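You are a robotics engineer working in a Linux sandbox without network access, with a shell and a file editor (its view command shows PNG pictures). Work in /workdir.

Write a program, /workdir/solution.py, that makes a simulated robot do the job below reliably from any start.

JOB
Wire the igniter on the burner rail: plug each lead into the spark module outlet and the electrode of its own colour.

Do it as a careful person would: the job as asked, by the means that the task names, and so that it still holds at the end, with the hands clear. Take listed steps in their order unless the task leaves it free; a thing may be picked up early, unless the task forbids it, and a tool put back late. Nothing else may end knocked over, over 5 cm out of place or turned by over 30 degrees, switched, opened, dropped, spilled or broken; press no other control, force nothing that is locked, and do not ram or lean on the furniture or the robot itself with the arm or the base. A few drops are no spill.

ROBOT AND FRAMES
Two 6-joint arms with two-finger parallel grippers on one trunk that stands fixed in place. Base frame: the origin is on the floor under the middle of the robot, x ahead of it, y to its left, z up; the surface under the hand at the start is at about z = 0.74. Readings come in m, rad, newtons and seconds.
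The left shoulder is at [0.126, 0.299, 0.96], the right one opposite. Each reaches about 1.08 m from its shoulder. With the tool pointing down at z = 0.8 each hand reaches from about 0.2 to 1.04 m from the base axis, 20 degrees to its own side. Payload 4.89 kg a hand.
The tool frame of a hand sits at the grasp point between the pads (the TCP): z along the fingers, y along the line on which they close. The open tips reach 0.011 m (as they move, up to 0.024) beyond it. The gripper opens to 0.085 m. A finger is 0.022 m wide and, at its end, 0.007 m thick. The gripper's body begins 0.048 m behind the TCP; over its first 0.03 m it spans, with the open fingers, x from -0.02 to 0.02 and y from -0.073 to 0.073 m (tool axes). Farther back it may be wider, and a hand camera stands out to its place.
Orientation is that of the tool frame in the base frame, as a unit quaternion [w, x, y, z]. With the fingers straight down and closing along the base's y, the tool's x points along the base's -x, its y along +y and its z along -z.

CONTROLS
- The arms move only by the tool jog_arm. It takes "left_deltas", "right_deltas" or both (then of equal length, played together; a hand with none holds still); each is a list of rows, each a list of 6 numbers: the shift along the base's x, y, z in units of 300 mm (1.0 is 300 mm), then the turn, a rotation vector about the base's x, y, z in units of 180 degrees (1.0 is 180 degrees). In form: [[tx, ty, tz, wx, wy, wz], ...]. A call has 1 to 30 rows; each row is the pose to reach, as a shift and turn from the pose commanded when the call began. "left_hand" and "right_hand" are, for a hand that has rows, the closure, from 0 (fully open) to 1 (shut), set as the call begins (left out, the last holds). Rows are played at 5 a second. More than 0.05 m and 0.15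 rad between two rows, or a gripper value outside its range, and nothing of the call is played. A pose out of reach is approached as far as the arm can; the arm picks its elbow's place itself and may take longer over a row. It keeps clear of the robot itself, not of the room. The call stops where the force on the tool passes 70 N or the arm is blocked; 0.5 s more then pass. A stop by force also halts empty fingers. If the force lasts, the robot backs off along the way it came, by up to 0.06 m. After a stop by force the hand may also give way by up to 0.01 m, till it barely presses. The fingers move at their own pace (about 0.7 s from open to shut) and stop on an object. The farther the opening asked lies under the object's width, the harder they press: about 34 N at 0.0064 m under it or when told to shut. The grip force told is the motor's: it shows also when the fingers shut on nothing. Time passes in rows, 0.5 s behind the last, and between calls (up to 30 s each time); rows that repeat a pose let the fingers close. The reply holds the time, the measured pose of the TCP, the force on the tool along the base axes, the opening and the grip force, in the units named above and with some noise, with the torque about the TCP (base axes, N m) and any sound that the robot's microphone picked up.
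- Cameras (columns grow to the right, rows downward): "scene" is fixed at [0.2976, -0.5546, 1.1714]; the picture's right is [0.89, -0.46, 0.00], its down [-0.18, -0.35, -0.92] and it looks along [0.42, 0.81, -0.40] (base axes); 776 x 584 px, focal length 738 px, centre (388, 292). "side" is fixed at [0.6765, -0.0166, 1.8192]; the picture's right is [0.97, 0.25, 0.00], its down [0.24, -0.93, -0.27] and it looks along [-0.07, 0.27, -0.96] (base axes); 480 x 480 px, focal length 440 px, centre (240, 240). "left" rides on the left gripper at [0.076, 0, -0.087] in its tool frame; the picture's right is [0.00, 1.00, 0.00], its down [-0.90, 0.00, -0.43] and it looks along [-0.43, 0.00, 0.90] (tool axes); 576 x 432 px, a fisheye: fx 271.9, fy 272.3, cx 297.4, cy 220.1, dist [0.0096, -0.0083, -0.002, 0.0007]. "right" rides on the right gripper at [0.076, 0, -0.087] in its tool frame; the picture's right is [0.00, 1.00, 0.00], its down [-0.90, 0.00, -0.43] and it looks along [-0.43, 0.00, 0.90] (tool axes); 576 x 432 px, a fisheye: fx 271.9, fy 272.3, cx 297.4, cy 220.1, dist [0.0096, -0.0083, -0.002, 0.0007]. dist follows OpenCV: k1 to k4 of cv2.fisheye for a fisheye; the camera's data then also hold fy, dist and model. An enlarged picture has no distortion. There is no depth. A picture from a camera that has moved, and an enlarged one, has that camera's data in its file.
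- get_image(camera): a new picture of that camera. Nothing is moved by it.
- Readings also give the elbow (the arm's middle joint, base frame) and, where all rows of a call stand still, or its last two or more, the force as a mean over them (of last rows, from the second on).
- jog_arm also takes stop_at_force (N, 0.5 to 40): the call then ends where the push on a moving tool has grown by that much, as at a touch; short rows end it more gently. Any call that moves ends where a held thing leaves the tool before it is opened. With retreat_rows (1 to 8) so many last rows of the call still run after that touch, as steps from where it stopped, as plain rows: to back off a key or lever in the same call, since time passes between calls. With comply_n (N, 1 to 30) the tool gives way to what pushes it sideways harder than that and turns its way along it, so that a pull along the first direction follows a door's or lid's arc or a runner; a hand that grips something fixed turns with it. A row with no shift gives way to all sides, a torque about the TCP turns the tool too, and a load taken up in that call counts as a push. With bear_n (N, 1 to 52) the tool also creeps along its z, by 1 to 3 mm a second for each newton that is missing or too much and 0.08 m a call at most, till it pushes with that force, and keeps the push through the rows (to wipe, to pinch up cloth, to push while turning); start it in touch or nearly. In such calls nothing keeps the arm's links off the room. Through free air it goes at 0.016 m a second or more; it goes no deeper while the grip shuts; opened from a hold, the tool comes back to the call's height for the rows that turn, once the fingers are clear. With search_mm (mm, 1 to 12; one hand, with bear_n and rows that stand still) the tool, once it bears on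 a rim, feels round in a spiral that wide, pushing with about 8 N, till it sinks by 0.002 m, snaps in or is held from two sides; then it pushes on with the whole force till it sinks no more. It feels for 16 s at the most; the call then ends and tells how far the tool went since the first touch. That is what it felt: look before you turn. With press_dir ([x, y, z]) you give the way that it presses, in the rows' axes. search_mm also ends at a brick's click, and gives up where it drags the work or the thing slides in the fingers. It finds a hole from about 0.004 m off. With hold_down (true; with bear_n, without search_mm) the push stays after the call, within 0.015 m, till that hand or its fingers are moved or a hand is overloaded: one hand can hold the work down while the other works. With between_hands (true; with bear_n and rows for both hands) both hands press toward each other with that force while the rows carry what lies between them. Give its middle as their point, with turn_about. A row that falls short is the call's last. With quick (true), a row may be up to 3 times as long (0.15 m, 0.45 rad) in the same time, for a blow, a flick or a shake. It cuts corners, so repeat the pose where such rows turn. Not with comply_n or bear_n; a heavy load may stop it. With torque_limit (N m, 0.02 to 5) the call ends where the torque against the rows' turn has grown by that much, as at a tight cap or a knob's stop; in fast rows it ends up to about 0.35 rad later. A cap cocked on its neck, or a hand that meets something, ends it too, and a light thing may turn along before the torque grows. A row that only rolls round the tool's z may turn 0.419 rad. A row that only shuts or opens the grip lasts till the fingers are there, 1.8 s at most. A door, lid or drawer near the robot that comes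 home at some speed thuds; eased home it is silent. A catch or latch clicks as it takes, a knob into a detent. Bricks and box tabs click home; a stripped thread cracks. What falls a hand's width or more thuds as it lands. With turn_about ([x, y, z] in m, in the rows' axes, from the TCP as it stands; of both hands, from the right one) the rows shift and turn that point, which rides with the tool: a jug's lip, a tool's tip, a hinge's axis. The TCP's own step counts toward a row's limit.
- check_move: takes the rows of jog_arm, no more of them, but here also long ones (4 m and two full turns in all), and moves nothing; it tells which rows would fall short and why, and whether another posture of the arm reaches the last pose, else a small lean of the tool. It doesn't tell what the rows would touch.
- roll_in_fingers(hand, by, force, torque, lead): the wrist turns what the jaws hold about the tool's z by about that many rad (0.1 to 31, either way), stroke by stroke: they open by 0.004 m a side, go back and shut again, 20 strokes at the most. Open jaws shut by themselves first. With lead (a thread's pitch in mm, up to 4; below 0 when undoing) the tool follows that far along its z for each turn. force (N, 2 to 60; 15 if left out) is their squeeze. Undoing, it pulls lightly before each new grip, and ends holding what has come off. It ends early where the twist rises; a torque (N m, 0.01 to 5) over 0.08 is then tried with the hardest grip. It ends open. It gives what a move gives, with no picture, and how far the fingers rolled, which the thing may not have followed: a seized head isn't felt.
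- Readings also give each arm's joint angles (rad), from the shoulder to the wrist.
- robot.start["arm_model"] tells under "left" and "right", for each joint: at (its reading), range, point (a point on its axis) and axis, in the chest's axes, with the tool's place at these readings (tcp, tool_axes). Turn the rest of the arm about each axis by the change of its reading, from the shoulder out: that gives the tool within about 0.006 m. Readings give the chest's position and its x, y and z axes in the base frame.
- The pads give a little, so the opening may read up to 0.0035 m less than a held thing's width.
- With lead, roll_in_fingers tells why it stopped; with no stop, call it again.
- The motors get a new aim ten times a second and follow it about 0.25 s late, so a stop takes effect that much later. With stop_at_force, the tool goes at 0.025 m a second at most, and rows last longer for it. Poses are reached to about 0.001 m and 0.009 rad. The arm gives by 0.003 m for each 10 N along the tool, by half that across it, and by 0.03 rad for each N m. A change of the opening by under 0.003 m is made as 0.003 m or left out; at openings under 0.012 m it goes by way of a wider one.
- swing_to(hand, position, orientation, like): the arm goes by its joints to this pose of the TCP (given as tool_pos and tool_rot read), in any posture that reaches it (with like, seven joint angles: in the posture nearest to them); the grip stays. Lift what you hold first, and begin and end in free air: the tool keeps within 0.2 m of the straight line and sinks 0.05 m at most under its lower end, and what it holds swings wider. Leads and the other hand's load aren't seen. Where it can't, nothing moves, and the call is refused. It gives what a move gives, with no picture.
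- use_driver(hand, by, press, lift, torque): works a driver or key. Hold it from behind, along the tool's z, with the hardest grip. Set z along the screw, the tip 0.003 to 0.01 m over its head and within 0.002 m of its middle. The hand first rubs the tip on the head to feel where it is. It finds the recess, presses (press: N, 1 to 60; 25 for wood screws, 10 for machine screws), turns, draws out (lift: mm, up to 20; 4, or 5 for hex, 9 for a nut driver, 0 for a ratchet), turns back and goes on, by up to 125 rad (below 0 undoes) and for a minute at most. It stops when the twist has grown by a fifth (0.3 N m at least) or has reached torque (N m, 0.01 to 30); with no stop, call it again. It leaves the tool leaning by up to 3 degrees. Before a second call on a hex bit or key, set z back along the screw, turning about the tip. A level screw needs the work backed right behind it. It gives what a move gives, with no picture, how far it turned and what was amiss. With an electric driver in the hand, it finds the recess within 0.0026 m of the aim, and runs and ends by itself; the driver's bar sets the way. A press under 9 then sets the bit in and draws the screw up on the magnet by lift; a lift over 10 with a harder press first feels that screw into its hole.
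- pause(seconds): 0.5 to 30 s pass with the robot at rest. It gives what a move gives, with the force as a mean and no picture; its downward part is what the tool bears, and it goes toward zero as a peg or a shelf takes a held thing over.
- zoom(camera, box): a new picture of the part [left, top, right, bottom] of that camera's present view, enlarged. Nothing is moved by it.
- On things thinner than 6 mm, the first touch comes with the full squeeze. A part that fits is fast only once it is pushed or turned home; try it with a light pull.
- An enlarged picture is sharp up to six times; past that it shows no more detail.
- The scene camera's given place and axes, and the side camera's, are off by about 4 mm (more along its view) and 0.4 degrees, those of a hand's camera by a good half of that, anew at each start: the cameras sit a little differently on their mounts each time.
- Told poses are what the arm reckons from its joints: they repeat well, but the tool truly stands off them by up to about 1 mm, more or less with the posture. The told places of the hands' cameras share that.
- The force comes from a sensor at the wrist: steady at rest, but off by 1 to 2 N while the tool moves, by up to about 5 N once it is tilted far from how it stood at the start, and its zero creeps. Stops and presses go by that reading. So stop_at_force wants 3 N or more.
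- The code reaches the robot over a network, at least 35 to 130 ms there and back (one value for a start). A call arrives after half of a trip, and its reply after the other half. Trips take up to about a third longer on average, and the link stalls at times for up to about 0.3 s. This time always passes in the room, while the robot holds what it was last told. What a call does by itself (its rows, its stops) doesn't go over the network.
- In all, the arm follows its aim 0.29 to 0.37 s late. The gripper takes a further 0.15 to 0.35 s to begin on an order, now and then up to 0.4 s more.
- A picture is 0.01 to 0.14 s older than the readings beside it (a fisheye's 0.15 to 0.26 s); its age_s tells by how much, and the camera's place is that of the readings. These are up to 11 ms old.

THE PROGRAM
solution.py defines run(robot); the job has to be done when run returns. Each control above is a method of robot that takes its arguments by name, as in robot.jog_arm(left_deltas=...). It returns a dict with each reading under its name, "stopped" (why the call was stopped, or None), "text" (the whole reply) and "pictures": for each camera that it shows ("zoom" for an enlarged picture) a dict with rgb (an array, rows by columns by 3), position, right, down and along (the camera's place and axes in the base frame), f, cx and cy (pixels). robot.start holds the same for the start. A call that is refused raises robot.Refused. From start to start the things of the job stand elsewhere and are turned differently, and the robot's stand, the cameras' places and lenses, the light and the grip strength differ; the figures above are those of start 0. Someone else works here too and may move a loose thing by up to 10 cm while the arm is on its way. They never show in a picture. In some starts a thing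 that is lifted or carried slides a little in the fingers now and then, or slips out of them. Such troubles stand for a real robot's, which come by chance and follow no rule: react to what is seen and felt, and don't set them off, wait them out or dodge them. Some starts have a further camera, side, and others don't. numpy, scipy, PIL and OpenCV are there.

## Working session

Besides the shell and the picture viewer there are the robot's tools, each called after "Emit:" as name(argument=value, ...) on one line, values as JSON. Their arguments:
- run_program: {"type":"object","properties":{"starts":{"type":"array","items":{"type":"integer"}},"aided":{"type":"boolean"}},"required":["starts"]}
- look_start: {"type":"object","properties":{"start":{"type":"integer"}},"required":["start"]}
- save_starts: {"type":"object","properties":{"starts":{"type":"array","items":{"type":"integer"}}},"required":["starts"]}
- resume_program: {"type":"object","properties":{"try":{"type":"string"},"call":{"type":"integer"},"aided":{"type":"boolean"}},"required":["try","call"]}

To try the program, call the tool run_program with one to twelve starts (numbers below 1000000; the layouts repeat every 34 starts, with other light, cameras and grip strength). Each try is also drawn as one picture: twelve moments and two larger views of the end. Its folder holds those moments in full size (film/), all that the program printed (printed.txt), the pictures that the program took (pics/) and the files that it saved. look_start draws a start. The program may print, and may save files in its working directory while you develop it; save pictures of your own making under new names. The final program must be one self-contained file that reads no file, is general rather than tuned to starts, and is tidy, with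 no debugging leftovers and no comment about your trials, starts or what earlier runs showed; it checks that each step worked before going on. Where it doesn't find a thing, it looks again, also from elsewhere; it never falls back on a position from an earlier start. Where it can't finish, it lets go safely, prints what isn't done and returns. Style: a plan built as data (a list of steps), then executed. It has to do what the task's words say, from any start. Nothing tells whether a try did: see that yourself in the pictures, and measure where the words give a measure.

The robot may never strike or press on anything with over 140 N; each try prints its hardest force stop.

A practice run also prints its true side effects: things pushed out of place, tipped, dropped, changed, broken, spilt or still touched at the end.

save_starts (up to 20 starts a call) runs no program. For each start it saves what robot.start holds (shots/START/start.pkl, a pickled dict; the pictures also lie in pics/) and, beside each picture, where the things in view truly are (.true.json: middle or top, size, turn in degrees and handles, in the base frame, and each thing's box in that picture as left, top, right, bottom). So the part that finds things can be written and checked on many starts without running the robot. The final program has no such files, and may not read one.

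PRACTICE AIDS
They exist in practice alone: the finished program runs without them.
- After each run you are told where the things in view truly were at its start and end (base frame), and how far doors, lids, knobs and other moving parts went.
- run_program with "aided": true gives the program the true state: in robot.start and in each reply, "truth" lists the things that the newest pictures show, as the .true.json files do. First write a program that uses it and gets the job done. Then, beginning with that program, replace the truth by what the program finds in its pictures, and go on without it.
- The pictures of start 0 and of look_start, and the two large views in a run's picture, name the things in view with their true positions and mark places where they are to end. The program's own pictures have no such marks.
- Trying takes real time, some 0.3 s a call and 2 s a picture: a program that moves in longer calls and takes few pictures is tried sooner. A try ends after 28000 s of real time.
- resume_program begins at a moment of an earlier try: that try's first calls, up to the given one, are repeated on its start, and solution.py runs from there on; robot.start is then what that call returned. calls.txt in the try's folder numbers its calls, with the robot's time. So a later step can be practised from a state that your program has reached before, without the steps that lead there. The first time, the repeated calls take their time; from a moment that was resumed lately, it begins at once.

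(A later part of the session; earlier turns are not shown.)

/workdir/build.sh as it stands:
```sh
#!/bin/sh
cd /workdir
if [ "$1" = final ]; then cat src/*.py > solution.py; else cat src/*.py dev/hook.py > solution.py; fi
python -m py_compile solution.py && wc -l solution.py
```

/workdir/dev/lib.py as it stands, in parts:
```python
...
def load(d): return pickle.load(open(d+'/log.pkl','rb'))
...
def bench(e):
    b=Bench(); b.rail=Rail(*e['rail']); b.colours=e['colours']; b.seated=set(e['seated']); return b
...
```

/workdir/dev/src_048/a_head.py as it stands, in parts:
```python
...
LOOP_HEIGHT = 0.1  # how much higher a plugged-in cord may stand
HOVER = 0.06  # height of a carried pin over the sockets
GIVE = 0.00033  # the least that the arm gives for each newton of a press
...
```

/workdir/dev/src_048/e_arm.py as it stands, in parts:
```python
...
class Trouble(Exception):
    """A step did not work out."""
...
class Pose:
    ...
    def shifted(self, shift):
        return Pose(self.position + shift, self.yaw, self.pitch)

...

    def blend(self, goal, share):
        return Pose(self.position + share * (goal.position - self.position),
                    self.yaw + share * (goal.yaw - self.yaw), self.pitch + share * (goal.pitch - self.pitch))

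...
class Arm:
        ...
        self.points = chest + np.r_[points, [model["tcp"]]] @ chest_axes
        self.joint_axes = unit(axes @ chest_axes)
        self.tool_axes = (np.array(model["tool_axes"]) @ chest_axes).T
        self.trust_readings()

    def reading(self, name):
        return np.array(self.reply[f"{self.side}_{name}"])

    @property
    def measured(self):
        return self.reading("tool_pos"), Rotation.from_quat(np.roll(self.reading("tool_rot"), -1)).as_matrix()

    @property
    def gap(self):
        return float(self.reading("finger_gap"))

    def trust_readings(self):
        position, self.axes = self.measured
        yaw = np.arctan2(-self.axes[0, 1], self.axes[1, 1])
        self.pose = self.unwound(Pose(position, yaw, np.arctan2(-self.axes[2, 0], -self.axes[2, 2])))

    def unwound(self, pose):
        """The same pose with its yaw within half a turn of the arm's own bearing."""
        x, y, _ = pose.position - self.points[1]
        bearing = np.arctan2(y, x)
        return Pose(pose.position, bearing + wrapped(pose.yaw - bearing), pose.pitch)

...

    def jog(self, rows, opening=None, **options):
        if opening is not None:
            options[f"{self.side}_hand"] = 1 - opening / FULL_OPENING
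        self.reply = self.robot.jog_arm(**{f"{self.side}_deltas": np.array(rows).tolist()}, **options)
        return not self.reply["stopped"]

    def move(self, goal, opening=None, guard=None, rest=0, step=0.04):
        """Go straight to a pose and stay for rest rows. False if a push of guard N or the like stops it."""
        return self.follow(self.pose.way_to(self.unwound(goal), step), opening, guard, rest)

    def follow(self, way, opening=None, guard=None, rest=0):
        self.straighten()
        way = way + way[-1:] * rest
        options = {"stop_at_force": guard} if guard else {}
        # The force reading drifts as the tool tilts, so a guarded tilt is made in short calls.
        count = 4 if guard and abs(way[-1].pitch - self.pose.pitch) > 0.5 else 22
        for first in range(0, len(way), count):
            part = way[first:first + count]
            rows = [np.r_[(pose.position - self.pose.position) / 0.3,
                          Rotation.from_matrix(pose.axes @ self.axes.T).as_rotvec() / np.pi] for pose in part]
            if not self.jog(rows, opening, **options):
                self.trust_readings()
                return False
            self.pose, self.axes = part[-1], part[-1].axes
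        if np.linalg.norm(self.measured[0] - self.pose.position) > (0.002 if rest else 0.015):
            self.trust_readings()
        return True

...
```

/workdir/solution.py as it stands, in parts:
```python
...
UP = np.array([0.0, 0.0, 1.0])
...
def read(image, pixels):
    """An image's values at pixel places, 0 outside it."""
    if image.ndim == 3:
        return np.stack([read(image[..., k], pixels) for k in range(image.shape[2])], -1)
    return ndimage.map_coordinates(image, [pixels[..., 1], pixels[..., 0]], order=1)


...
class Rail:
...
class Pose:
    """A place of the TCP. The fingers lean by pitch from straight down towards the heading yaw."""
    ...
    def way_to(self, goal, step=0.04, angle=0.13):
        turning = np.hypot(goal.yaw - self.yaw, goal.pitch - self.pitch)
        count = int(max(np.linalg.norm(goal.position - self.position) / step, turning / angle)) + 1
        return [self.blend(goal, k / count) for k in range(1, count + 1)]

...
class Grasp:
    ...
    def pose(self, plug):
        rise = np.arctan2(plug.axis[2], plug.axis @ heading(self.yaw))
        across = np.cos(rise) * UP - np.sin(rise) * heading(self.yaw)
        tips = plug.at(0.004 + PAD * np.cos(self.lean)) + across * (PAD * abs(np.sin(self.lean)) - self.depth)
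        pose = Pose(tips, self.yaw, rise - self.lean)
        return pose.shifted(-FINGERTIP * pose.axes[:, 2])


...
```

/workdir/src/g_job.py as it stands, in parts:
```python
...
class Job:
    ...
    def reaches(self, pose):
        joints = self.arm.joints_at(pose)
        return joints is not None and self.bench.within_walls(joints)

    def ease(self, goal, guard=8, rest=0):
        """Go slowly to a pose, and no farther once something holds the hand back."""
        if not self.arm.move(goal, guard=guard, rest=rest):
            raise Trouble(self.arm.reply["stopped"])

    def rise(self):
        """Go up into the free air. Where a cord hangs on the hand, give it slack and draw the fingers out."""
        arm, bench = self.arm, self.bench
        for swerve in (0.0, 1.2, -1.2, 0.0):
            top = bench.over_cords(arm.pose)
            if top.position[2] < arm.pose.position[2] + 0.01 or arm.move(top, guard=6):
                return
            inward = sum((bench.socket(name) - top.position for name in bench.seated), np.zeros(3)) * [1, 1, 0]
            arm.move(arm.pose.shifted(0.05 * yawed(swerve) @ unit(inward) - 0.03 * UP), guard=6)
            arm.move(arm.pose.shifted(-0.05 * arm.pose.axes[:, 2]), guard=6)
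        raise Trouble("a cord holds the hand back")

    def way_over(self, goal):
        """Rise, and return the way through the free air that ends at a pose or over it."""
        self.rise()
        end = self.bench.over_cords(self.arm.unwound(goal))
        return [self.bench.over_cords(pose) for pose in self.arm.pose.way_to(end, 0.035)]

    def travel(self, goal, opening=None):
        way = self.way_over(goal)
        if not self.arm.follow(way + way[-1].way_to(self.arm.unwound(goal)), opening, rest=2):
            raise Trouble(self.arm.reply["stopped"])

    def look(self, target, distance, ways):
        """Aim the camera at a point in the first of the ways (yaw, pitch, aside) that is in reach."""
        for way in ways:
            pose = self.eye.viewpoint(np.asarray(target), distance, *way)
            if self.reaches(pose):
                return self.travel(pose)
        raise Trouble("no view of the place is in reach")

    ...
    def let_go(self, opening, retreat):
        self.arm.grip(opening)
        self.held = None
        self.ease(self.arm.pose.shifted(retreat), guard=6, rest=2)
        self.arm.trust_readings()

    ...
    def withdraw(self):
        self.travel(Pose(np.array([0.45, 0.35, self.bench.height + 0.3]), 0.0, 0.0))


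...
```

Emit:
resume_program(try="050_start933", call=244)

```text
start 933: the program ran to its end; ended at 529 s after 3 calls; force stops 0; side effects: none; picture: runs/052_start933/film.png
truly, at the start (base frame, m): yellow igniter lead middle [0.833, 0.785, 0.746]; yellow plug middle [0.735, 0.834, 0.75], turned -104.0 degrees; yellow plug middle [0.723, 0.788, 0.75], turned -104.0 degrees; blue igniter lead middle [0.804, 0.673, 0.746]; blue plug middle [0.707, 0.722, 0.75], turned -104.0 degrees; blue plug middle [0.695, 0.675, 0.75], turned -104.0 degrees; red igniter lead middle [0.826, 0.114, 0.746]; red plug middle [0.717, 0.121, 0.75], turned -81.0 degrees; red plug middle [0.725, 0.074, 0.75], turned -81.0 degrees; green igniter lead middle [0.844, 0.0, 0.746]; green plug middle [0.735, 0.007, 0.75], turned -81.0 degrees; green plug middle [0.743, -0.041, 0.75], turned -81.0 degrees; second lead tray middle [0.803, 0.052, 0.747], turned -81.0 degrees; burner rail middle [0.679, 0.386, 0.766], turned -95.0 degrees
truly, at the end (base frame, m): yellow igniter lead middle [0.706, 0.364, 0.823]; yellow plug middle [0.689, 0.423, 0.803], turned -93.0 degrees; yellow plug middle [0.611, 0.34, 0.803], turned -101.0 degrees; blue igniter lead middle [0.655, 0.284, 0.81]; blue plug middle [0.677, 0.272, 0.803], turned -121.0 degrees; blue plug middle [0.613, 0.374, 0.803], turned -94.0 degrees; red igniter lead middle [0.704, 0.431, 0.833]; red plug middle [0.616, 0.408, 0.803], turned -95.0 degrees; red plug middle [0.695, 0.499, 0.803], turned -85.0 degrees; green igniter lead middle [0.697, 0.352, 0.812]; green plug middle [0.619, 0.442, 0.803], turned -95.0 degrees; green plug middle [0.691, 0.2, 0.75], turned 2.0 degrees; burner rail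 middle [0.679, 0.386, 0.766], turned -95.0 degrees; first lead tray middle [0.787, 0.737, 0.747], turned -104.0 degrees
0.533, 0.035, 0.845, -0.022]
left_ft_force: [-1.8, 2.7, 0.7]
left_mean force: [-1.65, 2.73, 0.64]
left_torque: [-0.16, 0.06, -0.34]
left_finger_gap: 0.0216
left_grasp_force: 0.1
left_joint angles: [-0.778, 0.747, 0.0, 2.772, 4.458, 0.817, -0.464]
left_elbow: [0.2701, 0.6179, 1.2719]
right_tool_pos: [0.3298, -0.4199, 1.3299]
right_tool_rot: [0.002, -0.001, 1.0, 0.0]
right_ft_force: [0.1, 0.7, -0.5]
right_mean force: [-0.01, 0.57, -0.66]
right_torque: [-0.13, 0.04, 0.02]
right_finger_gap: 0.0853
right_grasp_force: 0.0
right_joint angles: [-0.52, -0.45, 0.0, 1.396, 0.949, 1.569, -0.522]
right_elbow: [-0.0969, -0.3221, 1.343]
chest position: [0.0, 0.0001, 0.9601]
chest axes: [[1.0, 0.0, 0.0], [0.0, 1.0, 0.0], [0.0, 0.0, 1.0]]
level 0.9939751750701601 below by 0.10987517507016009
clock: 527.6
left_tool_pos: [0.517, 0.45, 0.9131]
left_tool_rot: [0.533, 0.035, 0.845, -0.022]
left_ft_force: [-1.7, 2.6, 0.6]
left_torque: [-0.17, 0.06, -0.35]
left_finger_gap: 0.0216
left_grasp_force: 0.1
left_joint angles: [-0.78, 0.56, 0.0, 2.789, 4.288, 0.815, -0.464]
left_elbow: [0.226, 0.5742, 1.3198]
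left hand out of reach, approached as far as the arm can: row 1 (row 1: the arm would meet the robot's body; short by 0.008 m and 0.0 rad)
right_tool_pos: [0.3298, -0.4199, 1.3299]
right_tool_rot: [0.002, -0.001, 1.0, 0.0]
right_ft_force: [0.2, 0.6, -0.8]
right_torque: [-0.11, 0.05, 0.02]
right_finger_gap: 0.0853
right_grasp_force: 0.1
right_joint angles: [-0.52, -0.45, 0.0, 1.396, 0.949, 1.569, -0.522]
right_elbow: [-0.0969, -0.3221, 1.343]
left joints allow a turn about the tool's z of: [2.443, -3.491]
chest position: [0.0, 0.0001, 0.9601]
chest axes: [[1.0, 0.0, 0.0], [0.0, 1.0, 0.0], [0.0, 0.0, 1.0]]
clock: 528.7
left_tool_pos: [0.517, 0.45, 0.9131]
left_tool_rot: [0.533, 0.035, 0.845, -0.022]
left_ft_force: [-1.5, 2.5, 0.8]
left_mean force: [-1.6, 2.61, 0.63]
left_torque: [-0.16, 0.1, -0.32]
left_finger_gap: 0.0216
left_grasp_force: 0.0
left_joint angles: [-0.78, 0.56, 0.0, 2.789, 4.288, 0.815, -0.464]
left_elbow: [0.226, 0.5742, 1.3198]
right_tool_pos: [0.3298, -0.4199, 1.3299]
right_tool_rot: [0.002, -0.001, 1.0, 0.0]
right_ft_force: [0.2, 0.6, -0.7]
right_mean force: [0.14, 0.65, -0.69]
right_torque: [-0.11, 0.06, 0.02]
right_finger_gap: 0.0853
right_grasp_force: 0.1
right_joint angles: [-0.52, -0.45, 0.0, 1.396, 0.949, 1.569, -0.522]
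right_elbow: [-0.0969, -0.3221, 1.343]
chest position: [0.0, 0.0001, 0.9601]
chest axes: [[1.0, 0.0, 0.0], [0.0, 1.0, 0.0], [0.0, 0.0, 1.0]]
```

```bash
cd /workdir && grep -H "out of reach" runs/0[2-5]*/dbg.txt | sed 's/F \[.*gap/gap/' | cut -c1-330 | tail -40; echo; grep -l "out of reach" runs/*/dbg.txt | wc -l; ls runs/*/dbg.txt | wc -l; python - <<'E'
import pickle,glob
s=pickle.load(open(sorted(glob.glob('shots/*/start.pkl'))[0],'rb'))
import pprint; pprint.pprint(s['arm_model']['left'],width=200)
E
```

```text
runs/020_start312/dbg.txt: 403.9     jog#199 [0.5828, 0.3288, 0.8317] gap 0.0216 0.1 {'stop_at_force': 6} left hand out of reach, approached as far as the arm can: row 3 (row 3: joint 4 at its end (1 is at the shoulder); short by 0.029 m and 0.0 rad)
runs/025_start312/dbg.txt: 455.8     jog#220 [0.5647, 0.3264, 0.8276] gap 0.0224 0.0 {'stop_at_force': 6} left hand out of reach, approached as far as the arm can: row 3 (row 3: joint 4 at its end (1 is at the shoulder); short by 0.008 m and 0.0 rad)
runs/041_start333/dbg.txt: 710.3     jog#314 [0.5571, 0.4599, 0.8608] gap 0.0216 0.1 {'stop_at_force': 6} left hand out of reach, approached as far as the arm can: row 3 (row 3: the arm would meet the robot's body; short by 0.024 m and 0.0 rad) | hardest press of base, trunk or arm so far: 80 N | stops so far: 1
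runs/041_start334/dbg.txt: 892.8     jog#405 [0.5999, 0.395, 0.8124] gap 0.0128 24.6 {'bear_n': 25} left hand out of reach, approached as far as the arm can: row 11 (row 11: joint 4 at its end (1 is at the shoulder); short by 0.0 m and 0.0 rad) | sank: [-0.0008, -0.0003, -0.0133] | heard: snap | STOP row 11 (left hand): it sank 
runs/041_start334/dbg.txt: 896.1     jog#408 [0.6, 0.3949, 0.8125] gap 0.0128 24.8 {'bear_n': 25} left hand out of reach, approached as far as the arm can: row 1 (row 1: joint 4 at its end (1 is at the shoulder); short by 0.0 m and 0.0 rad)
runs/041_start334/dbg.txt: 899.3     jog#411 [0.6, 0.3949, 0.8114] gap 0.0221 0.1 {'stop_at_force': 6} left hand out of reach, approached as far as the arm can: row 1 (row 1: joint 4 at its end (1 is at the shoulder); short by 0.034 m and 0.0 rad)
runs/041_start337/dbg.txt: 485.5     jog#222 [0.5198, 0.3294, 0.8686] gap 0.0224 0.3 {'stop_at_force': 6} left hand out of reach, approached as far as the arm can: row 3 (row 3: joint 4 at its end (1 is at the shoulder); short by 0.012 m and 0.0 rad)
runs/041_start339/dbg.txt: 809.1     jog#347 [0.8248, 0.4035, 1.0099] gap 0.0216 0.1 {} left hand out of reach, approached as far as the arm can: row 8 (row 8: joint 3 at its end (1 is at the shoulder); short by 0.008 m and 0.052 rad)
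runs/041_start339/dbg.txt: 825.1     jog#351 [0.819, 0.4098, 0.9993] gap 0.0216 0.0 {'stop_at_force': 6} left hand out of reach, approached as far as the arm can: row 7 (row 7: joint 3 at its end (1 is at the shoulder); short by 0.012 m and 0.0 rad)
runs/041_start339/dbg.txt: 842.9     jog#359 [0.8251, 0.4044, 1.0096] gap 0.0216 0.2 {} left hand out of reach, approached as far as the arm can: row 8 (row 8: joint 3 at its end (1 is at the shoulder); short by 0.008 m and 0.052 rad)
runs/041_start339/dbg.txt: 858.2     jog#363 [0.8178, 0.409, 1.0035] gap 0.0216 0.2 {'stop_at_force': 6} left hand out of reach, approached as far as the arm can: row 7 (row 7: joint 3 at its end (1 is at the shoulder); short by 0.008 m and 0.0 rad)
runs/041_start339/dbg.txt: 875.9     jog#371 [0.8254, 0.4052, 1.01] gap 0.0216 0.1 {} left hand out of reach, approached as far as the arm can: row 8 (row 8: joint 3 at its end (1 is at the shoulder); short by 0.008 m and 0.052 rad)
runs/041_start339/dbg.txt: 890.9     jog#375 [0.818, 0.4095, 0.9994] gap 0.0216 0.1 {'stop_at_force': 6} left hand out of reach, approached as far as the arm can: row 7 (row 7: joint 3 at its end (1 is at the shoulder); short by 0.012 m and 0.0 rad)
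runs/041_start339/dbg.txt:1000.6     jog#425 [0.8253, 0.404, 1.0103] gap 0.0216 0.1 {} left hand out of reach, approached as far as the arm can: row 8 (row 8: joint 3 at its end (1 is at the shoulder); short by 0.008 m and 0.052 rad)
runs/041_start339/dbg.txt:1016.4     jog#429 [0.8174, 0.4091, 1.004] gap 0.0216 0.0 {'stop_at_force': 6} left hand out of reach, approached as far as the arm can: row 7 (row 7: joint 3 at its end (1 is at the shoulder); short by 0.006 m and 0.0 rad)
runs/041_start339/dbg.txt:1034.7     jog#437 [0.8245, 0.4036, 1.0095] gap 0.0216 0.1 {} left hand out of reach, approached as far as the arm can: row 8 (row 8: joint 3 at its end (1 is at the shoulder); short by 0.008 m and 0.052 rad)
runs/041_start339/dbg.txt:1050.7     jog#441 [0.8184, 0.4108, 1.0008] gap 0.0216 0.1 {'stop_at_force': 6} left hand out of reach, approached as far as the arm can: row 7 (row 7: joint 3 at its end (1 is at the shoulder); short by 0.011 m and 0.0 rad)
runs/041_start339/dbg.txt:1069.7     jog#449 [0.8258, 0.4039, 1.0106] gap 0.0216 0.1 {} left hand out of reach, approached as far as the arm can: row 8 (row 8: joint 3 at its end (1 is at the shoulder); short by 0.008 m and 0.052 rad)
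runs/041_start339/dbg.txt:1084.8     jog#453 [0.8179, 0.4096, 1.0025] gap 0.0216 0.0 {'stop_at_force': 6} left hand out of reach, approached as far as the arm can: row 7 (row 7: joint 3 at its end (1 is at the shoulder); short by 0.008 m and 0.0 rad)
runs/041_start339/dbg.txt:1193.5     jog#502 [0.8256, 0.4036, 1.0113] gap 0.0216 0.1 {} left hand out of reach, approached as far as the arm can: row 8 (row 8: joint 3 at its end (1 is at the shoulder); short by 0.008 m and 0.052 rad)
runs/041_start339/dbg.txt:1224.7     jog#513 [0.8234, 0.4065, 1.0094] gap 0.0216 0.1 {} left hand out of reach, approached as far as the arm can: row 8 (row 8: joint 3 at its end (1 is at the shoulder); short by 0.005 m and 0.035 rad)
runs/041_start339/dbg.txt:1239.8     jog#517 [0.817, 0.4096, 1.0028] gap 0.0216 0.1 {'stop_at_force': 6} left hand out of reach, approached as far as the arm can: row 6 (row 6: joint 3 at its end (1 is at the shoulder); short by 0.008 m and 0.0 rad)
runs/041_start339/dbg.txt:1257.4     jog#525 [0.8239, 0.4062, 1.01] gap 0.0216 0.0 {} left hand out of reach, approached as far as the arm can: row 8 (row 8: joint 3 at its end (1 is at the shoulder); short by 0.005 m and 0.035 rad)
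runs/042_start367/dbg.txt: 522.3     jog#234 [0.5901, 0.4593, 0.8328] gap 0.0216 0.1 {'stop_at_force': 6} left hand out of reach, approached as far as the arm can: row 2 (row 2: joint 4 at its end (1 is at the shoulder); short by 0.03 m and 0.0 rad)
runs/042_start368/dbg.txt: 496.8     jog#217 [0.6016, 0.3957, 0.812] gap 0.0127 26.3 {'bear_n': 25} left hand out of reach, approached as far as the arm can: row 11 (row 11: joint 4 at its end (1 is at the shoulder); short by 0.0 m and 0.0 rad) | sank: [-0.0004, -0.0002, -0.0122] | heard: snap | STOP row 11 (left hand): it sank 
runs/042_start368/dbg.txt: 500.6     jog#220 [0.6016, 0.3957, 0.812] gap 0.0127 26.4 {'bear_n': 25} left hand out of reach, approached as far as the arm can: row 1 (row 1: joint 4 at its end (1 is at the shoulder); short by 0.0 m and 0.0 rad)
runs/042_start368/dbg.txt: 504.3     jog#223 [0.6016, 0.3957, 0.812] gap 0.0216 0.0 {'stop_at_force': 6} left hand out of reach, approached as far as the arm can: row 1 (row 1: joint 4 at its end (1 is at the shoulder); short by 0.034 m and 0.0 rad)
runs/042_start371/dbg.txt: 488.6     jog#223 [0.5465, 0.3304, 0.8481] gap 0.0215 0.1 {'stop_at_force': 6} left hand out of reach, approached as far as the arm can: row 2 (row 2: joint 4 at its end (1 is at the shoulder); short by 0.012 m and 0.0 rad)
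runs/044_start368/dbg.txt: 525.0     jog#242 [0.5285, 0.4234, 0.8667] gap 0.0216 0.0 {'stop_at_force': 6} left hand out of reach, approached as far as the arm can: row 3 (row 3: the arm would meet the robot's body; short by 0.01 m and 0.0 rad)
runs/045_start377/dbg.txt: 525.2     jog#256 [0.6248, 0.4464, 0.8084] gap 0.0129 26.6 {'bear_n': 25} left hand out of reach, approached as far as the arm can: row 11 (row 11: joint 4 at its end (1 is at the shoulder); short by 0.0 m and 0.0 rad) | sank: [-0.0013, -0.0004, -0.0162] | heard: snap | STOP row 11 (left hand): it sank
runs/048_start345/dbg.txt:  63.6     jog#30 [0.743, 0.6321, 0.9093] gap 0.0129 30.9 {'stop_at_force': 8} left hand out of reach, approached as far as the arm can: row 3 (row 3: joint 3 at its end (1 is at the shoulder); short by 0.01 m and 0.0 rad)

34
125
{'at': [-0.4969, -0.12095, 0.0, 2.02511, 1.90328, 1.57149, -0.4969],
 'axis': [[0.0, 0.0, -1.0], [-0.4767, 0.879, 0.0], [0.0, 0.0, 0.0], [-0.4767, 0.879, 0.0], [0.4767, -0.879, 0.0], [0.879, 0.4767, -0.0009], [0.0011, -0.0002, 1.0]],
 'point': [[0.06, 0.42, 0.0], [0.1258, 0.2987, 0.0], [0.1258, 0.2987, 0.0], [0.0182, 0.3894, 0.4219], [0.3439, 0.566, 0.2936], [0.4044, 0.4543, 0.2936], [0.4922, 0.502, 0.1935]],
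 'range': [[-2.96706, 2.96706], [-1.65806, 1.95477], [0.0, 0.0], [0.03491, 2.86234], [-1.15192, 4.76475], [-2.96706, 2.96706], [-3.05433, 3.05433]],
 'slides': [False, False, False, False, False, False, False],
 'tcp': [0.492, 0.5021, 0.0515],
 'tool_axes': [[-1.0, -0.0001, 0.0011], [-0.0001, 1.0, 0.0002], [-0.0011, 0.0002, -1.0]]}
```

```bash
cd /workdir && cat src/*.py > solution.py && cat >> solution.py <<'E'


def run(robot):
    r = robot.pause(seconds=0.5)
    class R: pass
    fake = R(); fake.start = dict(robot.start); fake.start.update(r)
    import pickle
    print([k for k in robot.start if not k.startswith(('left', 'right'))])
    p = np.array(r['left_tool_pos'])
    axes = Rotation.from_quat(np.roll(r['left_tool_rot'], -1)).as_matrix()
    yaw, pitch = np.arctan2(-axes[0, 1], axes[1, 1]), np.arctan2(-axes[2, 0], -axes[2, 2])
    print(p, yaw, pitch, r['left_joint angles'])
    here = Pose(p, yaw, pitch)
    for dz, dp in ((0.11, 0), (0.11, -0.2), (0.11, -0.4), (0.11, -0.7), (0.11, -1.1)):
        goal = Pose(p + dz * UP, yaw, pitch + dp)
        rows = [np.r_[(q.position - p) / 0.3, Rotation.from_matrix(q.axes @ axes.T).as_rotvec() / np.pi].tolist() for q in here.way_to(goal)]
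        c = robot.check_move(left_deltas=rows)
        print(dz, dp, {k: v for k, v in c.items() if k != 'pictures'})
E
```

```text
(no output)
```

Emit:
resume_program(try="050_start933", call=244)

```text
start 933: the program ran to its end; ended at 526 s after 6 calls; force stops 0; side effects: none; picture: runs/053_start933/film.png
truly, at the start (base frame, m): yellow igniter lead middle [0.833, 0.785, 0.746]; yellow plug middle [0.735, 0.834, 0.75], turned -104.0 degrees; yellow plug middle [0.723, 0.788, 0.75], turned -104.0 degrees; blue igniter lead middle [0.804, 0.673, 0.746]; blue plug middle [0.707, 0.722, 0.75], turned -104.0 degrees; blue plug middle [0.695, 0.675, 0.75], turned -104.0 degrees; red igniter lead middle [0.826, 0.114, 0.746]; red plug middle [0.717, 0.121, 0.75], turned -81.0 degrees; red plug middle [0.725, 0.074, 0.75], turned -81.0 degrees; green igniter lead middle [0.844, 0.0, 0.746]; green plug middle [0.735, 0.007, 0.75], turned -81.0 degrees; green plug middle [0.743, -0.041, 0.75], turned -81.0 degrees; second lead tray middle [0.803, 0.052, 0.747], turned -81.0 degrees; burner rail middle [0.679, 0.386, 0.766], turned -95.0 degrees
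truly, at the end (base frame, m): yellow igniter lead middle [0.706, 0.364, 0.823]; yellow plug middle [0.689, 0.423, 0.803], turned -93.0 degrees; yellow plug middle [0.611, 0.34, 0.803], turned -101.0 degrees; blue igniter lead middle [0.655, 0.284, 0.81]; blue plug middle [0.677, 0.272, 0.803], turned -121.0 degrees; blue plug middle [0.613, 0.374, 0.803], turned -94.0 degrees; red igniter lead middle [0.704, 0.431, 0.833]; red plug middle [0.616, 0.408, 0.803], turned -95.0 degrees; red plug middle [0.695, 0.499, 0.803], turned -85.0 degrees; green igniter lead middle [0.697, 0.352, 0.812]; green plug middle [0.619, 0.442, 0.803], turned -95.0 degrees; green plug middle [0.691, 0.2, 0.75], turned 2.0 degrees; burner rail middle [0.679, 0.386, 0.766], turned -95.0 degrees; first lead tray middle [0.787, 0.737, 0.747], turned -104.0 degrees
['stopped', 'text', 'clock', 'chest position', 'chest axes', 'pictures', 'arm_model']
[0.517  0.4496 0.8841] -0.08271089707113957 1.1254690652945076 [-0.778, 0.747, 0.0, 2.772, 4.458, 0.817, -0.464]
0.11 0 {'stopped': None, 'text': "left hand would fall short: row 1, 2, 3 (row 1: the arm would meet the robot's body; short by 0.008 m and 0.0 rad; another posture of the arm reaches the last pose)", 'left hand would fall short': "row 1, 2, 3 (row 1: the arm would meet the robot's body; short by 0.008 m and 0.0 rad; another posture of the arm reaches the last pose)"}
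0.11 -0.2 {'stopped': None, 'text': 'every row is in reach', 'every row is in reach': ''}
0.11 -0.4 {'stopped': None, 'text': 'every row is in reach', 'every row is in reach': ''}
0.11 -0.7 {'stopped': None, 'text': 'every row is in reach', 'every row is in reach': ''}
0.11 -1.1 {'stopped': None, 'text': 'every row is in reach', 'every row is in reach': ''}
```

```bash
cd /workdir && for f in $(grep -l "out of reach" runs/*/dbg.txt); do awk -v f=$(dirname $f | sed 's/runs.//') '/> [a-z_]+ /{tag=$3} /out of reach/{match($0,/\(row.*rad\)/); m=substr($0,RSTART,RLENGTH); gsub(/\(1 is at the shoulder\)/,"",m); k=tag" "substr(m,index(m,":")+2,18); if(!(k in seen)){seen[k]=1; print f, $1, tag, $3,$4,$5, m}}' $f; done | cut -c1-190 | tail -50
```

```text
009_start11 1999.2 overview [0.5119, 0.4611, 0.8811] (row 1: the arm would meet the robot's body; short by 0.006 m and 0.0 rad)
009_start27 1187.0 let_go [0.5786, 0.4606, 0.8256] (row 2: joint 4 at its end ; short by 0.024 m and 0.017 rad)
010_start2 86.1 let_go [0.5346, 0.3643, 0.8417] (row 3: joint 4 at its end ; short by 0.03 m and 0.0 rad)
010_start27 405.3 let_go [0.5963, 0.4594, 0.8187] (row 1: joint 4 at its end ; short by 0.008 m and 0.0 rad)
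011_start36 80.1 let_go [0.5549, 0.3627, 0.8299] (row 2: joint 4 at its end ; short by 0.018 m and 0.0 rad)
011_start36 504.6 let_go [0.5262, 0.4302, 0.8485] (row 3: the arm would meet the robot's body; short by 0.017 m and 0.0 rad)
011_start45 420.9 let_go [0.5278, 0.4614, 0.8479] (row 3: the arm would meet the robot's body; short by 0.019 m and 0.0 rad)
011_start48 84.7 let_go [0.5061, 0.3881, 0.8672] (row 3: the arm would meet the robot's body; short by 0.006 m and 0.0 rad)
011_start48 85.7 overview [0.5053, 0.3887, 0.8733] (row 1: the arm would meet the robot's body; short by 0.034 m and 0.0 rad)
011_start65 430.5 let_go [0.5372, 0.3305, 0.8357] (row 2: joint 4 at its end ; short by 0.006 m and 0.0 rad)
015_start129 407.9 let_go [0.5752, 0.4583, 0.8281] (row 2: joint 4 at its end ; short by 0.018 m and 0.0 rad)
015_start36 80.5 let_go [0.5228, 0.3632, 0.8491] (row 3: the arm would meet the robot's body; short by 0.015 m and 0.0 rad)
015_start36 245.0 let_go [0.5546, 0.3285, 0.8275] (row 2: joint 4 at its end ; short by 0.019 m and 0.0 rad)
016_start3 447.6 let_go [0.5821, 0.4128, 0.8273] (row 2: joint 4 at its end ; short by 0.02 m and 0.0 rad)
016_start30 1034.6 lay_down [0.7126, 0.0874, 0.9099] (row 13: joint 3 at its end ; short by 0.001 m and 0.07 rad)
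016_start8 538.2 let_go [0.5807, 0.4908, 0.8311] (row 3: joint 4 at its end ; short by 0.034 m and 0.0 rad)
017_start171 309.8 let_go [0.5104, 0.4254, 0.8701] (row 3: the arm would meet the robot's body; short by 0.007 m and 0.0 rad)
017_start171 504.1 overview [0.5106, 0.4597, 0.8711] (row 1: the arm would meet the robot's body; short by 0.015 m and 0.0 rad)
017_start176 413.8 let_go [0.5786, 0.3264, 0.8326] (row 3: joint 4 at its end ; short by 0.024 m and 0.017 rad)
017_start179 405.8 let_go [0.5873, 0.3842, 0.8197] (row 1: joint 4 at its end ; short by 0.009 m and 0.0 rad)
017_start185 272.9 let_go [0.5498, 0.3441, 0.8308] (row 2: joint 4 at its end ; short by 0.024 m and 0.017 rad)
017_start185 375.8 let_go [0.5271, 0.4148, 0.8473] (row 3: the arm would meet the robot's body; short by 0.025 m and 0.0 rad)
017_start186 472.6 let_go [0.5342, 0.3391, 0.8436] (row 3: joint 4 at its end ; short by 0.02 m and 0.0 rad)
017_start192 537.3 let_go [0.5842, 0.3831, 0.8362] (row 3: joint 4 at its end ; short by 0.012 m and 0.0 rad)
017_start194 400.9 let_go [0.5767, 0.3646, 0.834] (row 3: joint 4 at its end ; short by 0.024 m and 0.0 rad)
018_start194 593.7 let_go [0.5763, 0.3656, 0.8343] (row 3: joint 4 at its end ; short by 0.024 m and 0.0 rad)
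018_start198 592.5 let_go [0.5867, 0.3944, 0.8191] (row 1: joint 4 at its end ; short by 0.018 m and 0.0 rad)
020_start312 403.9 let_go [0.5828, 0.3288, 0.8317] (row 3: joint 4 at its end ; short by 0.029 m and 0.0 rad)
025_start312 455.8 let_go [0.5647, 0.3264, 0.8276] (row 3: joint 4 at its end ; short by 0.008 m and 0.0 rad)
041_start333 710.3 let_go [0.5571, 0.4599, 0.8608] (row 3: the arm would meet the robot's body; short by 0.024 m and 0.0 rad)
041_start334 892.8 check_hold [0.5999, 0.395, 0.8124] (row 11: joint 4 at its end ; short by 0.0 m and 0.0 rad)
041_start334 896.1 push_home [0.6, 0.3949, 0.8125] (row 1: joint 4 at its end ; short by 0.0 m and 0.0 rad)
041_start334 899.3 let_go [0.6, 0.3949, 0.8114] (row 1: joint 4 at its end ; short by 0.034 m and 0.0 rad)
041_start337 485.5 let_go [0.5198, 0.3294, 0.8686] (row 3: joint 4 at its end ; short by 0.012 m and 0.0 rad)
041_start339 809.1 measure [0.8248, 0.4035, 1.0099] (row 8: joint 3 at its end ; short by 0.008 m and 0.052 rad)
041_start339 825.1 overview [0.819, 0.4098, 0.9993] (row 7: joint 3 at its end ; short by 0.012 m and 0.0 rad)
042_start367 522.3 let_go [0.5901, 0.4593, 0.8328] (row 2: joint 4 at its end ; short by 0.03 m and 0.0 rad)
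042_start368 496.8 check_hold [0.6016, 0.3957, 0.812] (row 11: joint 4 at its end ; short by 0.0 m and 0.0 rad)
042_start368 500.6 push_home [0.6016, 0.3957, 0.812] (row 1: joint 4 at its end ; short by 0.0 m and 0.0 rad)
042_start368 504.3 let_go [0.6016, 0.3957, 0.812] (row 1: joint 4 at its end ; short by 0.034 m and 0.0 rad)
042_start371 488.6 let_go [0.5465, 0.3304, 0.8481] (row 2: joint 4 at its end ; short by 0.012 m and 0.0 rad)
044_start368 525.0 let_go [0.5285, 0.4234, 0.8667] (row 3: the arm would meet the robot's body; short by 0.01 m and 0.0 rad)
045_start377 525.2 check_hold [0.6248, 0.4464, 0.8084] (row 11: joint 4 at its end ; short by 0.0 m and 0.0 rad)
048_start345 63.6 lay_down [0.743, 0.6321, 0.9093] (row 3: joint 3 at its end ; short by 0.01 m and 0.0 rad)
```

```bash
cd /workdir && mkdir -p dev/src_049 && cp src/*.py dev/src_049/ && python - <<'E'
def sub(p,a,b):
    s=open(p).read(); assert s.count(a)==1,(p,a,s.count(a)); open(p,'w').write(s.replace(a,b))
e='src/e_arm.py'; g='src/g_job.py'; h='src/a_head.py'
sub(e,'''    def blend(self, goal, share):
''','''    def leaning(self, share):
        return Pose(self.position, self.yaw, share * self.pitch)

    def blend(self, goal, share):
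''')
sub(e,'''    def trust_readings(self):
''','''    @property
    def hindrance(self):
        """Why the last move did not get to its end, or None."""
        return self.reply["stopped"] or ("the arm fell short" if "out of reach" in self.reply["text"] else None)

    def trust_readings(self):
''')
sub(e,'''    def jog(self, rows, opening=None, **options):
''','''    def rows(self, way):
        return np.array([np.r_[(pose.position - self.pose.position) / 0.3,
                               Rotation.from_matrix(pose.axes @ self.axes.T).as_rotvec() / np.pi] for pose in way])

    def first_in_reach(self, ways):
        """The first of some ways on which the arm meets neither a joint's end nor the robot's body."""
        for way in ways:
            rows = self.rows(way)[::-1 - len(way) // 30][::-1]
            if "fall short" not in self.robot.check_move(**{f"{self.side}_deltas": rows.tolist()})["text"]:
                return way
        raise Trouble("the way is out of reach")

    def jog(self, rows, opening=None, **options):
''')
sub(e,'''        return not self.reply["stopped"]

''','''        return not self.hindrance

''')
sub(e,'''            rows = [np.r_[(pose.position - self.pose.position) / 0.3,
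                          Rotation.from_matrix(pose.axes @ self.axes.T).as_rotvec() / np.pi] for pose in part]
            if not self.jog(rows, opening, **options):
''','''            if not self.jog(self.rows(part), opening, **options):
''')
sub(g,'''    def ease(self, goal, guard=8, rest=0):
        """Go slowly to a pose, and no farther once something holds the hand back."""
        if not self.arm.move(goal, guard=guard, rest=rest):
            raise Trouble(self.arm.reply["stopped"])
''','''    def ease(self, goal, rest=0):
        """Go slowly to a pose, and no farther once something holds the hand back."""
        if not self.arm.move(goal, guard=8, rest=rest):
            raise Trouble(self.arm.hindrance)
''')
sub(g,'''            if top.position[2] < arm.pose.position[2] + 0.01 or arm.move(top, guard=6):
                return
''','''            if top.position[2] < arm.pose.position[2] + 0.01 or arm.follow(
                    arm.first_in_reach(arm.pose.way_to(top.leaning(share)) for share in LEAN_SHARES), guard=6):
                return
''')
sub(g,'''        self.rise()
        end = self.bench.over_cords(self.arm.unwound(goal))
        return [self.bench.over_cords(pose) for pose in self.arm.pose.way_to(end, 0.035)]
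''','''        self.rise()
        arm, over_cords = self.arm, self.bench.over_cords

        def way(share):
            start, end = (over_cords(pose).leaning(share) for pose in (arm.pose, arm.unwound(goal)))
            return arm.pose.way_to(start) + [over_cords(pose) for pose in start.way_to(end, 0.035)]

        return arm.first_in_reach(map(way, LEAN_SHARES))
''')
sub(g,'''opening, rest=2):
            raise Trouble(self.arm.reply["stopped"])
''','''opening, rest=2):
            raise Trouble(self.arm.hindrance)
''')
sub(g,'''        self.ease(self.arm.pose.shifted(retreat), guard=6, rest=2)
''','''        self.arm.move(self.arm.pose.shifted(retreat), guard=6, rest=2)
''')
sub(h,'''HOVER = 0.06''','''LEAN_SHARES = (1.0, 0.75, 0.4, 0.0)  # where the arm is too folded or stretched up there, the fingers lean less
HOVER = 0.06''')
E
grep -n "ease(" src/*.py dev/hook.py | cut -c1-170
cat src/*.py > solution.py && cat >> solution.py <<'E'


def run(robot):
    job = Job(robot) if robot.start["pictures"] else None
    if job is None:
        robot.start["pictures"] = robot.get_image(camera="left")["pictures"]
        job = Job(robot)
    b = job.bench
    b.rail = Rail(np.array([0.679, 0.386, 0.7925]), np.radians(-5))
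    b.colours = {("green", "outlet"): 3}
    b.seated = {("green", "outlet")}
    def show(tag):
        p = job.arm.pose
        print(tag, p.position.round(4), round(p.yaw, 2), round(p.pitch, 2), job.arm.reply["clock"], job.arm.reading("joint angles"), job.arm.hindrance)
    show('start')
    job.rise(); show('risen')
    job.look(np.array([0.69, 0.2, 0.75]), 0.34, product((0.0, 0.5, -0.5), -0.1 + np.array([0.0, 0.25, 0.5]))); show('look')
    for goal in (Pose(np.array([0.8248, 0.4035, 0.93]), 0.0, -0.55), Pose(np.array([0.53, 0.45, 0.92]), 0.0, 1.0), Pose(np.array([0.55, 0.1, 0.92]), 0.6, 1.0)):
        try:
            print('reaches', job.reaches(goal)); job.travel(goal)
        except Trouble as t:
            print('trouble', t)
        show('travel')
    job.withdraw(); show('end')
E
```

```text
src/g_job.py:21:    def ease(self, goal, rest=0):
src/g_job.py:316:        self.ease(lifted)
src/g_job.py:317:        self.ease(turned)
src/g_job.py:318:        self.ease(goal, rest=2)
src/g_job.py:349:            self.ease(ready.at_height(max(arm.pose.position[2], ready.position[2])))
dev/hook.py:76:                ease(self.arm.pose.blend(g,share)); _w('  ! DEV DROP'); self.arm.grip(0.04); self.arm.move(self.arm.pose.shifted(0.04*UP-0.03*self.arm.pose
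dev/hook.py:77:            ease(g,**kw)
```

Emit:
resume_program(try="050_start933", call=244)

```text
start 933: the program ran to its end; ended at 552 s after 17 calls; force stops 0; side effects: none; picture: runs/054_start933/film.png
truly, at the start (base frame, m): yellow igniter lead middle [0.833, 0.785, 0.746]; yellow plug middle [0.735, 0.834, 0.75], turned -104.0 degrees; yellow plug middle [0.723, 0.788, 0.75], turned -104.0 degrees; blue igniter lead middle [0.804, 0.673, 0.746]; blue plug middle [0.707, 0.722, 0.75], turned -104.0 degrees; blue plug middle [0.695, 0.675, 0.75], turned -104.0 degrees; red igniter lead middle [0.826, 0.114, 0.746]; red plug middle [0.717, 0.121, 0.75], turned -81.0 degrees; red plug middle [0.725, 0.074, 0.75], turned -81.0 degrees; green igniter lead middle [0.844, 0.0, 0.746]; green plug middle [0.735, 0.007, 0.75], turned -81.0 degrees; green plug middle [0.743, -0.041, 0.75], turned -81.0 degrees; second lead tray middle [0.803, 0.052, 0.747], turned -81.0 degrees; burner rail middle [0.679, 0.386, 0.766], turned -95.0 degrees
truly, at the end (base frame, m): yellow igniter lead middle [0.706, 0.364, 0.823]; yellow plug middle [0.689, 0.423, 0.803], turned -93.0 degrees; yellow plug middle [0.611, 0.34, 0.803], turned -101.0 degrees; blue igniter lead middle [0.655, 0.284, 0.81]; blue plug middle [0.677, 0.272, 0.803], turned -121.0 degrees; blue plug middle [0.613, 0.374, 0.803], turned -94.0 degrees; red igniter lead middle [0.704, 0.431, 0.833]; red plug middle [0.616, 0.408, 0.803], turned -95.0 degrees; red plug middle [0.695, 0.499, 0.803], turned -85.0 degrees; green igniter lead middle [0.697, 0.352, 0.812]; green plug middle [0.619, 0.442, 0.803], turned -95.0 degrees; green plug middle [0.691, 0.2,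 0.75], turned 2.0 degrees; burner rail middle [0.679, 0.386, 0.766], turned -95.0 degrees
start [0.517  0.4496 0.8842] -0.08 1.13 524.7 [-0.778  0.745  0.     2.772  4.458  0.817 -0.464] None
risen [0.517  0.4496 0.994 ] -0.08 0.85 530.1 [-0.66  -0.246  0.     2.62   3.07   1.04  -0.548] None
look [0.7295 0.1999 0.9956] 0.0 -0.1 533.7 [0.122 0.569 0.    1.185 1.656 1.56  0.124] None
reaches False
trouble the arm fell short
travel [0.8218 0.404  1.0093] 0.0 -0.4 536.5 [-0.138  1.154  0.     0.056  0.808  1.625 -0.126] the arm fell short
reaches True
travel [0.53 0.45 0.92] 0.0 1.0 541.1 [-0.639  0.319  0.     2.73   3.944  1.044 -0.384] None
reaches True
travel [0.55 0.1  0.92] 0.6 1.0 549.0 [0.682 0.51  0.    2.016 2.937 2.51  1.072] None
end [0.45 0.35 1.04] -0.0 0.0 552.4 [-0.168 -0.258  0.     2.056  1.794  1.571 -0.168] None
```

```bash
cd /workdir && python - <<'E'
def sub(p,a,b):
    s=open(p).read(); assert s.count(a)==1,(p,a,s.count(a)); open(p,'w').write(s.replace(a,b))
g='src/g_job.py'
sub(g,'''            if top.position[2] < arm.pose.position[2] + 0.01 or arm.follow(
                    arm.first_in_reach(arm.pose.way_to(top.leaning(share)) for share in LEAN_SHARES), guard=6):
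                return
''','''            ways = [arm.pose.way_to(top.leaning(share)) for share in LEAN_SHARES]
            if top.position[2] < arm.pose.position[2] + 0.01 or arm.follow(arm.first_in_reach(ways), guard=6):
                return
''')
E
cat src/*.py > solution.py && cat >> solution.py <<'E'


def run(robot):
    robot.start["pictures"] = robot.get_image(camera="left")["pictures"]
    job = Job(robot)
    b = job.bench
    b.rail = Rail(np.array([0.679, 0.386, 0.7925]), np.radians(-5))
    b.colours = {("green", "outlet"): 3}
    b.seated = {("green", "outlet")}
    def show(tag):
        p = job.arm.pose
        why = [l for l in job.arm.reply["text"].split("\n") if "out of reach" in l]
        print(tag, p.position.round(3), round(p.yaw, 2), round(p.pitch, 2), job.arm.reading("joint angles")[[1, 3, 4]], why[0][66:110] if why else '')
    for y, z, yaw, pitch in ((0.45, 0.884, -0.08, 1.13), (0.39, 0.86, 0.0, 1.18), (0.33, 0.85, 0.1, 1.1), (0.42, 0.85, -0.35, 1.15), (0.36, 0.88, 0.35, 0.95), (0.3, 0.87, -0.35, 1.0), (0.4, 0.9, 0.0, 0.8)):
        try:
            job.travel(Pose(np.array([0.55, y, z]), yaw, pitch))
        except Trouble as t:
            show('  travel ' + str(t))
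        job.arm.move(job.arm.pose.shifted(np.array([-0.2, 0, 0])), step=0.01); show('edge')
        try:
            job.rise(); show('   risen')
            job.look(np.array([0.69, 0.25, 0.75]), 0.34, product((0.0, 0.5, -0.5), -0.1 + np.array([0.0, 0.25, 0.5])))
        except Trouble as t:
            show('   TROUBLE ' + str(t))
            job.arm.move(Pose(job.arm.pose.position + [0.06, 0, 0.04], yaw, 0.6))
    job.withdraw(); show('end')
E
```

```text
(no output)
```

Emit:
resume_program(try="050_start933", call=244)

```text
start 933: the program ran to its end; ended at 647 s after 71 calls; force stops 0; side effects: none; picture: runs/055_start933/film.png
truly, at the start (base frame, m): yellow igniter lead middle [0.833, 0.785, 0.746]; yellow plug middle [0.735, 0.834, 0.75], turned -104.0 degrees; yellow plug middle [0.723, 0.788, 0.75], turned -104.0 degrees; blue igniter lead middle [0.804, 0.673, 0.746]; blue plug middle [0.707, 0.722, 0.75], turned -104.0 degrees; blue plug middle [0.695, 0.675, 0.75], turned -104.0 degrees; red igniter lead middle [0.826, 0.114, 0.746]; red plug middle [0.717, 0.121, 0.75], turned -81.0 degrees; red plug middle [0.725, 0.074, 0.75], turned -81.0 degrees; green igniter lead middle [0.844, 0.0, 0.746]; green plug middle [0.735, 0.007, 0.75], turned -81.0 degrees; green plug middle [0.743, -0.041, 0.75], turned -81.0 degrees; second lead tray middle [0.803, 0.052, 0.747], turned -81.0 degrees; burner rail middle [0.679, 0.386, 0.766], turned -95.0 degrees
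truly, at the end (base frame, m): yellow igniter lead middle [0.706, 0.364, 0.823]; yellow plug middle [0.689, 0.423, 0.803], turned -93.0 degrees; yellow plug middle [0.611, 0.34, 0.803], turned -101.0 degrees; blue igniter lead middle [0.655, 0.284, 0.81]; blue plug middle [0.677, 0.272, 0.803], turned -121.0 degrees; blue plug middle [0.613, 0.374, 0.803], turned -94.0 degrees; red igniter lead middle [0.704, 0.431, 0.833]; red plug middle [0.616, 0.408, 0.803], turned -95.0 degrees; red plug middle [0.695, 0.499, 0.803], turned -85.0 degrees; green igniter lead middle [0.697, 0.352, 0.812]; green plug middle [0.619, 0.442, 0.803], turned -95.0 degrees; green plug middle [0.691, 0.2, 0.75], turned 2.0 degrees; burner rail middle [0.679, 0.386, 0.766], turned -95.0 degrees
edge [0.516 0.45  0.884] -0.08 1.13 [0.754 2.773 4.472] ow 4: the arm would meet the robot's body; s
   risen [0.516 0.45  0.993] -0.08 0.85 [-0.246  2.627  3.077] 
edge [0.526 0.39  0.86 ] -0.0 1.18 [0.949 2.677 4.768] ow 3: the arm would meet the robot's body; s
   risen [0.526 0.39  1.008] -0.0 1.18 [0.103 2.731 3.978] 
edge [0.496 0.33  0.85 ] 0.1 1.1 [0.895 2.693 4.684] ow 6: the arm would meet the robot's body; s
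   risen [0.496 0.33  0.982] 0.1 1.1 [0.14  2.733 3.971] 
edge [0.523 0.42  0.85 ] -0.35 1.15 [0.86  2.721 4.309] ow 4: the arm would meet the robot's body; s
   risen [0.523 0.42  1.004] -0.35 1.15 [-0.059  2.723  3.389] 
edge [0.454 0.36  0.88 ] 0.35 0.95 [0.534 2.793 4.253] row 11: the arm would meet the robot's body;
   risen [0.454 0.36  0.959] 0.35 0.95 [-2.000e-03  2.766e+00  3.693e+00] 
edge [0.494 0.3   0.871] -0.34 1.0 [0.634 2.786 4.288] ow 7: the arm would meet the robot's body; s
   risen [0.494 0.3   0.974] -0.34 0.75 [-0.225  2.613  3.046] 
edge [0.49 0.4  0.9 ] -0.0 0.8 [0.131 2.779 3.655] ow 7: the arm would meet the robot's body; s
   risen [0.49  0.4   0.984] -0.0 0.8 [-0.302  2.676  3.117] 
end [0.45 0.35 1.04] -0.0 0.0 [-0.257  2.058  1.799]
```

```bash
cd /workdir && ./build.sh final && awk 'length>120' solution.py; md5sum solution.py; cp solution.py dev/final_056.py; python -m pyflakes solution.py 2>&1 | head
```

```text
1378 solution.py
56cc999f0bbc592c2cfa9dabe5780275  solution.py
python3.13: No module named pyflakes
```

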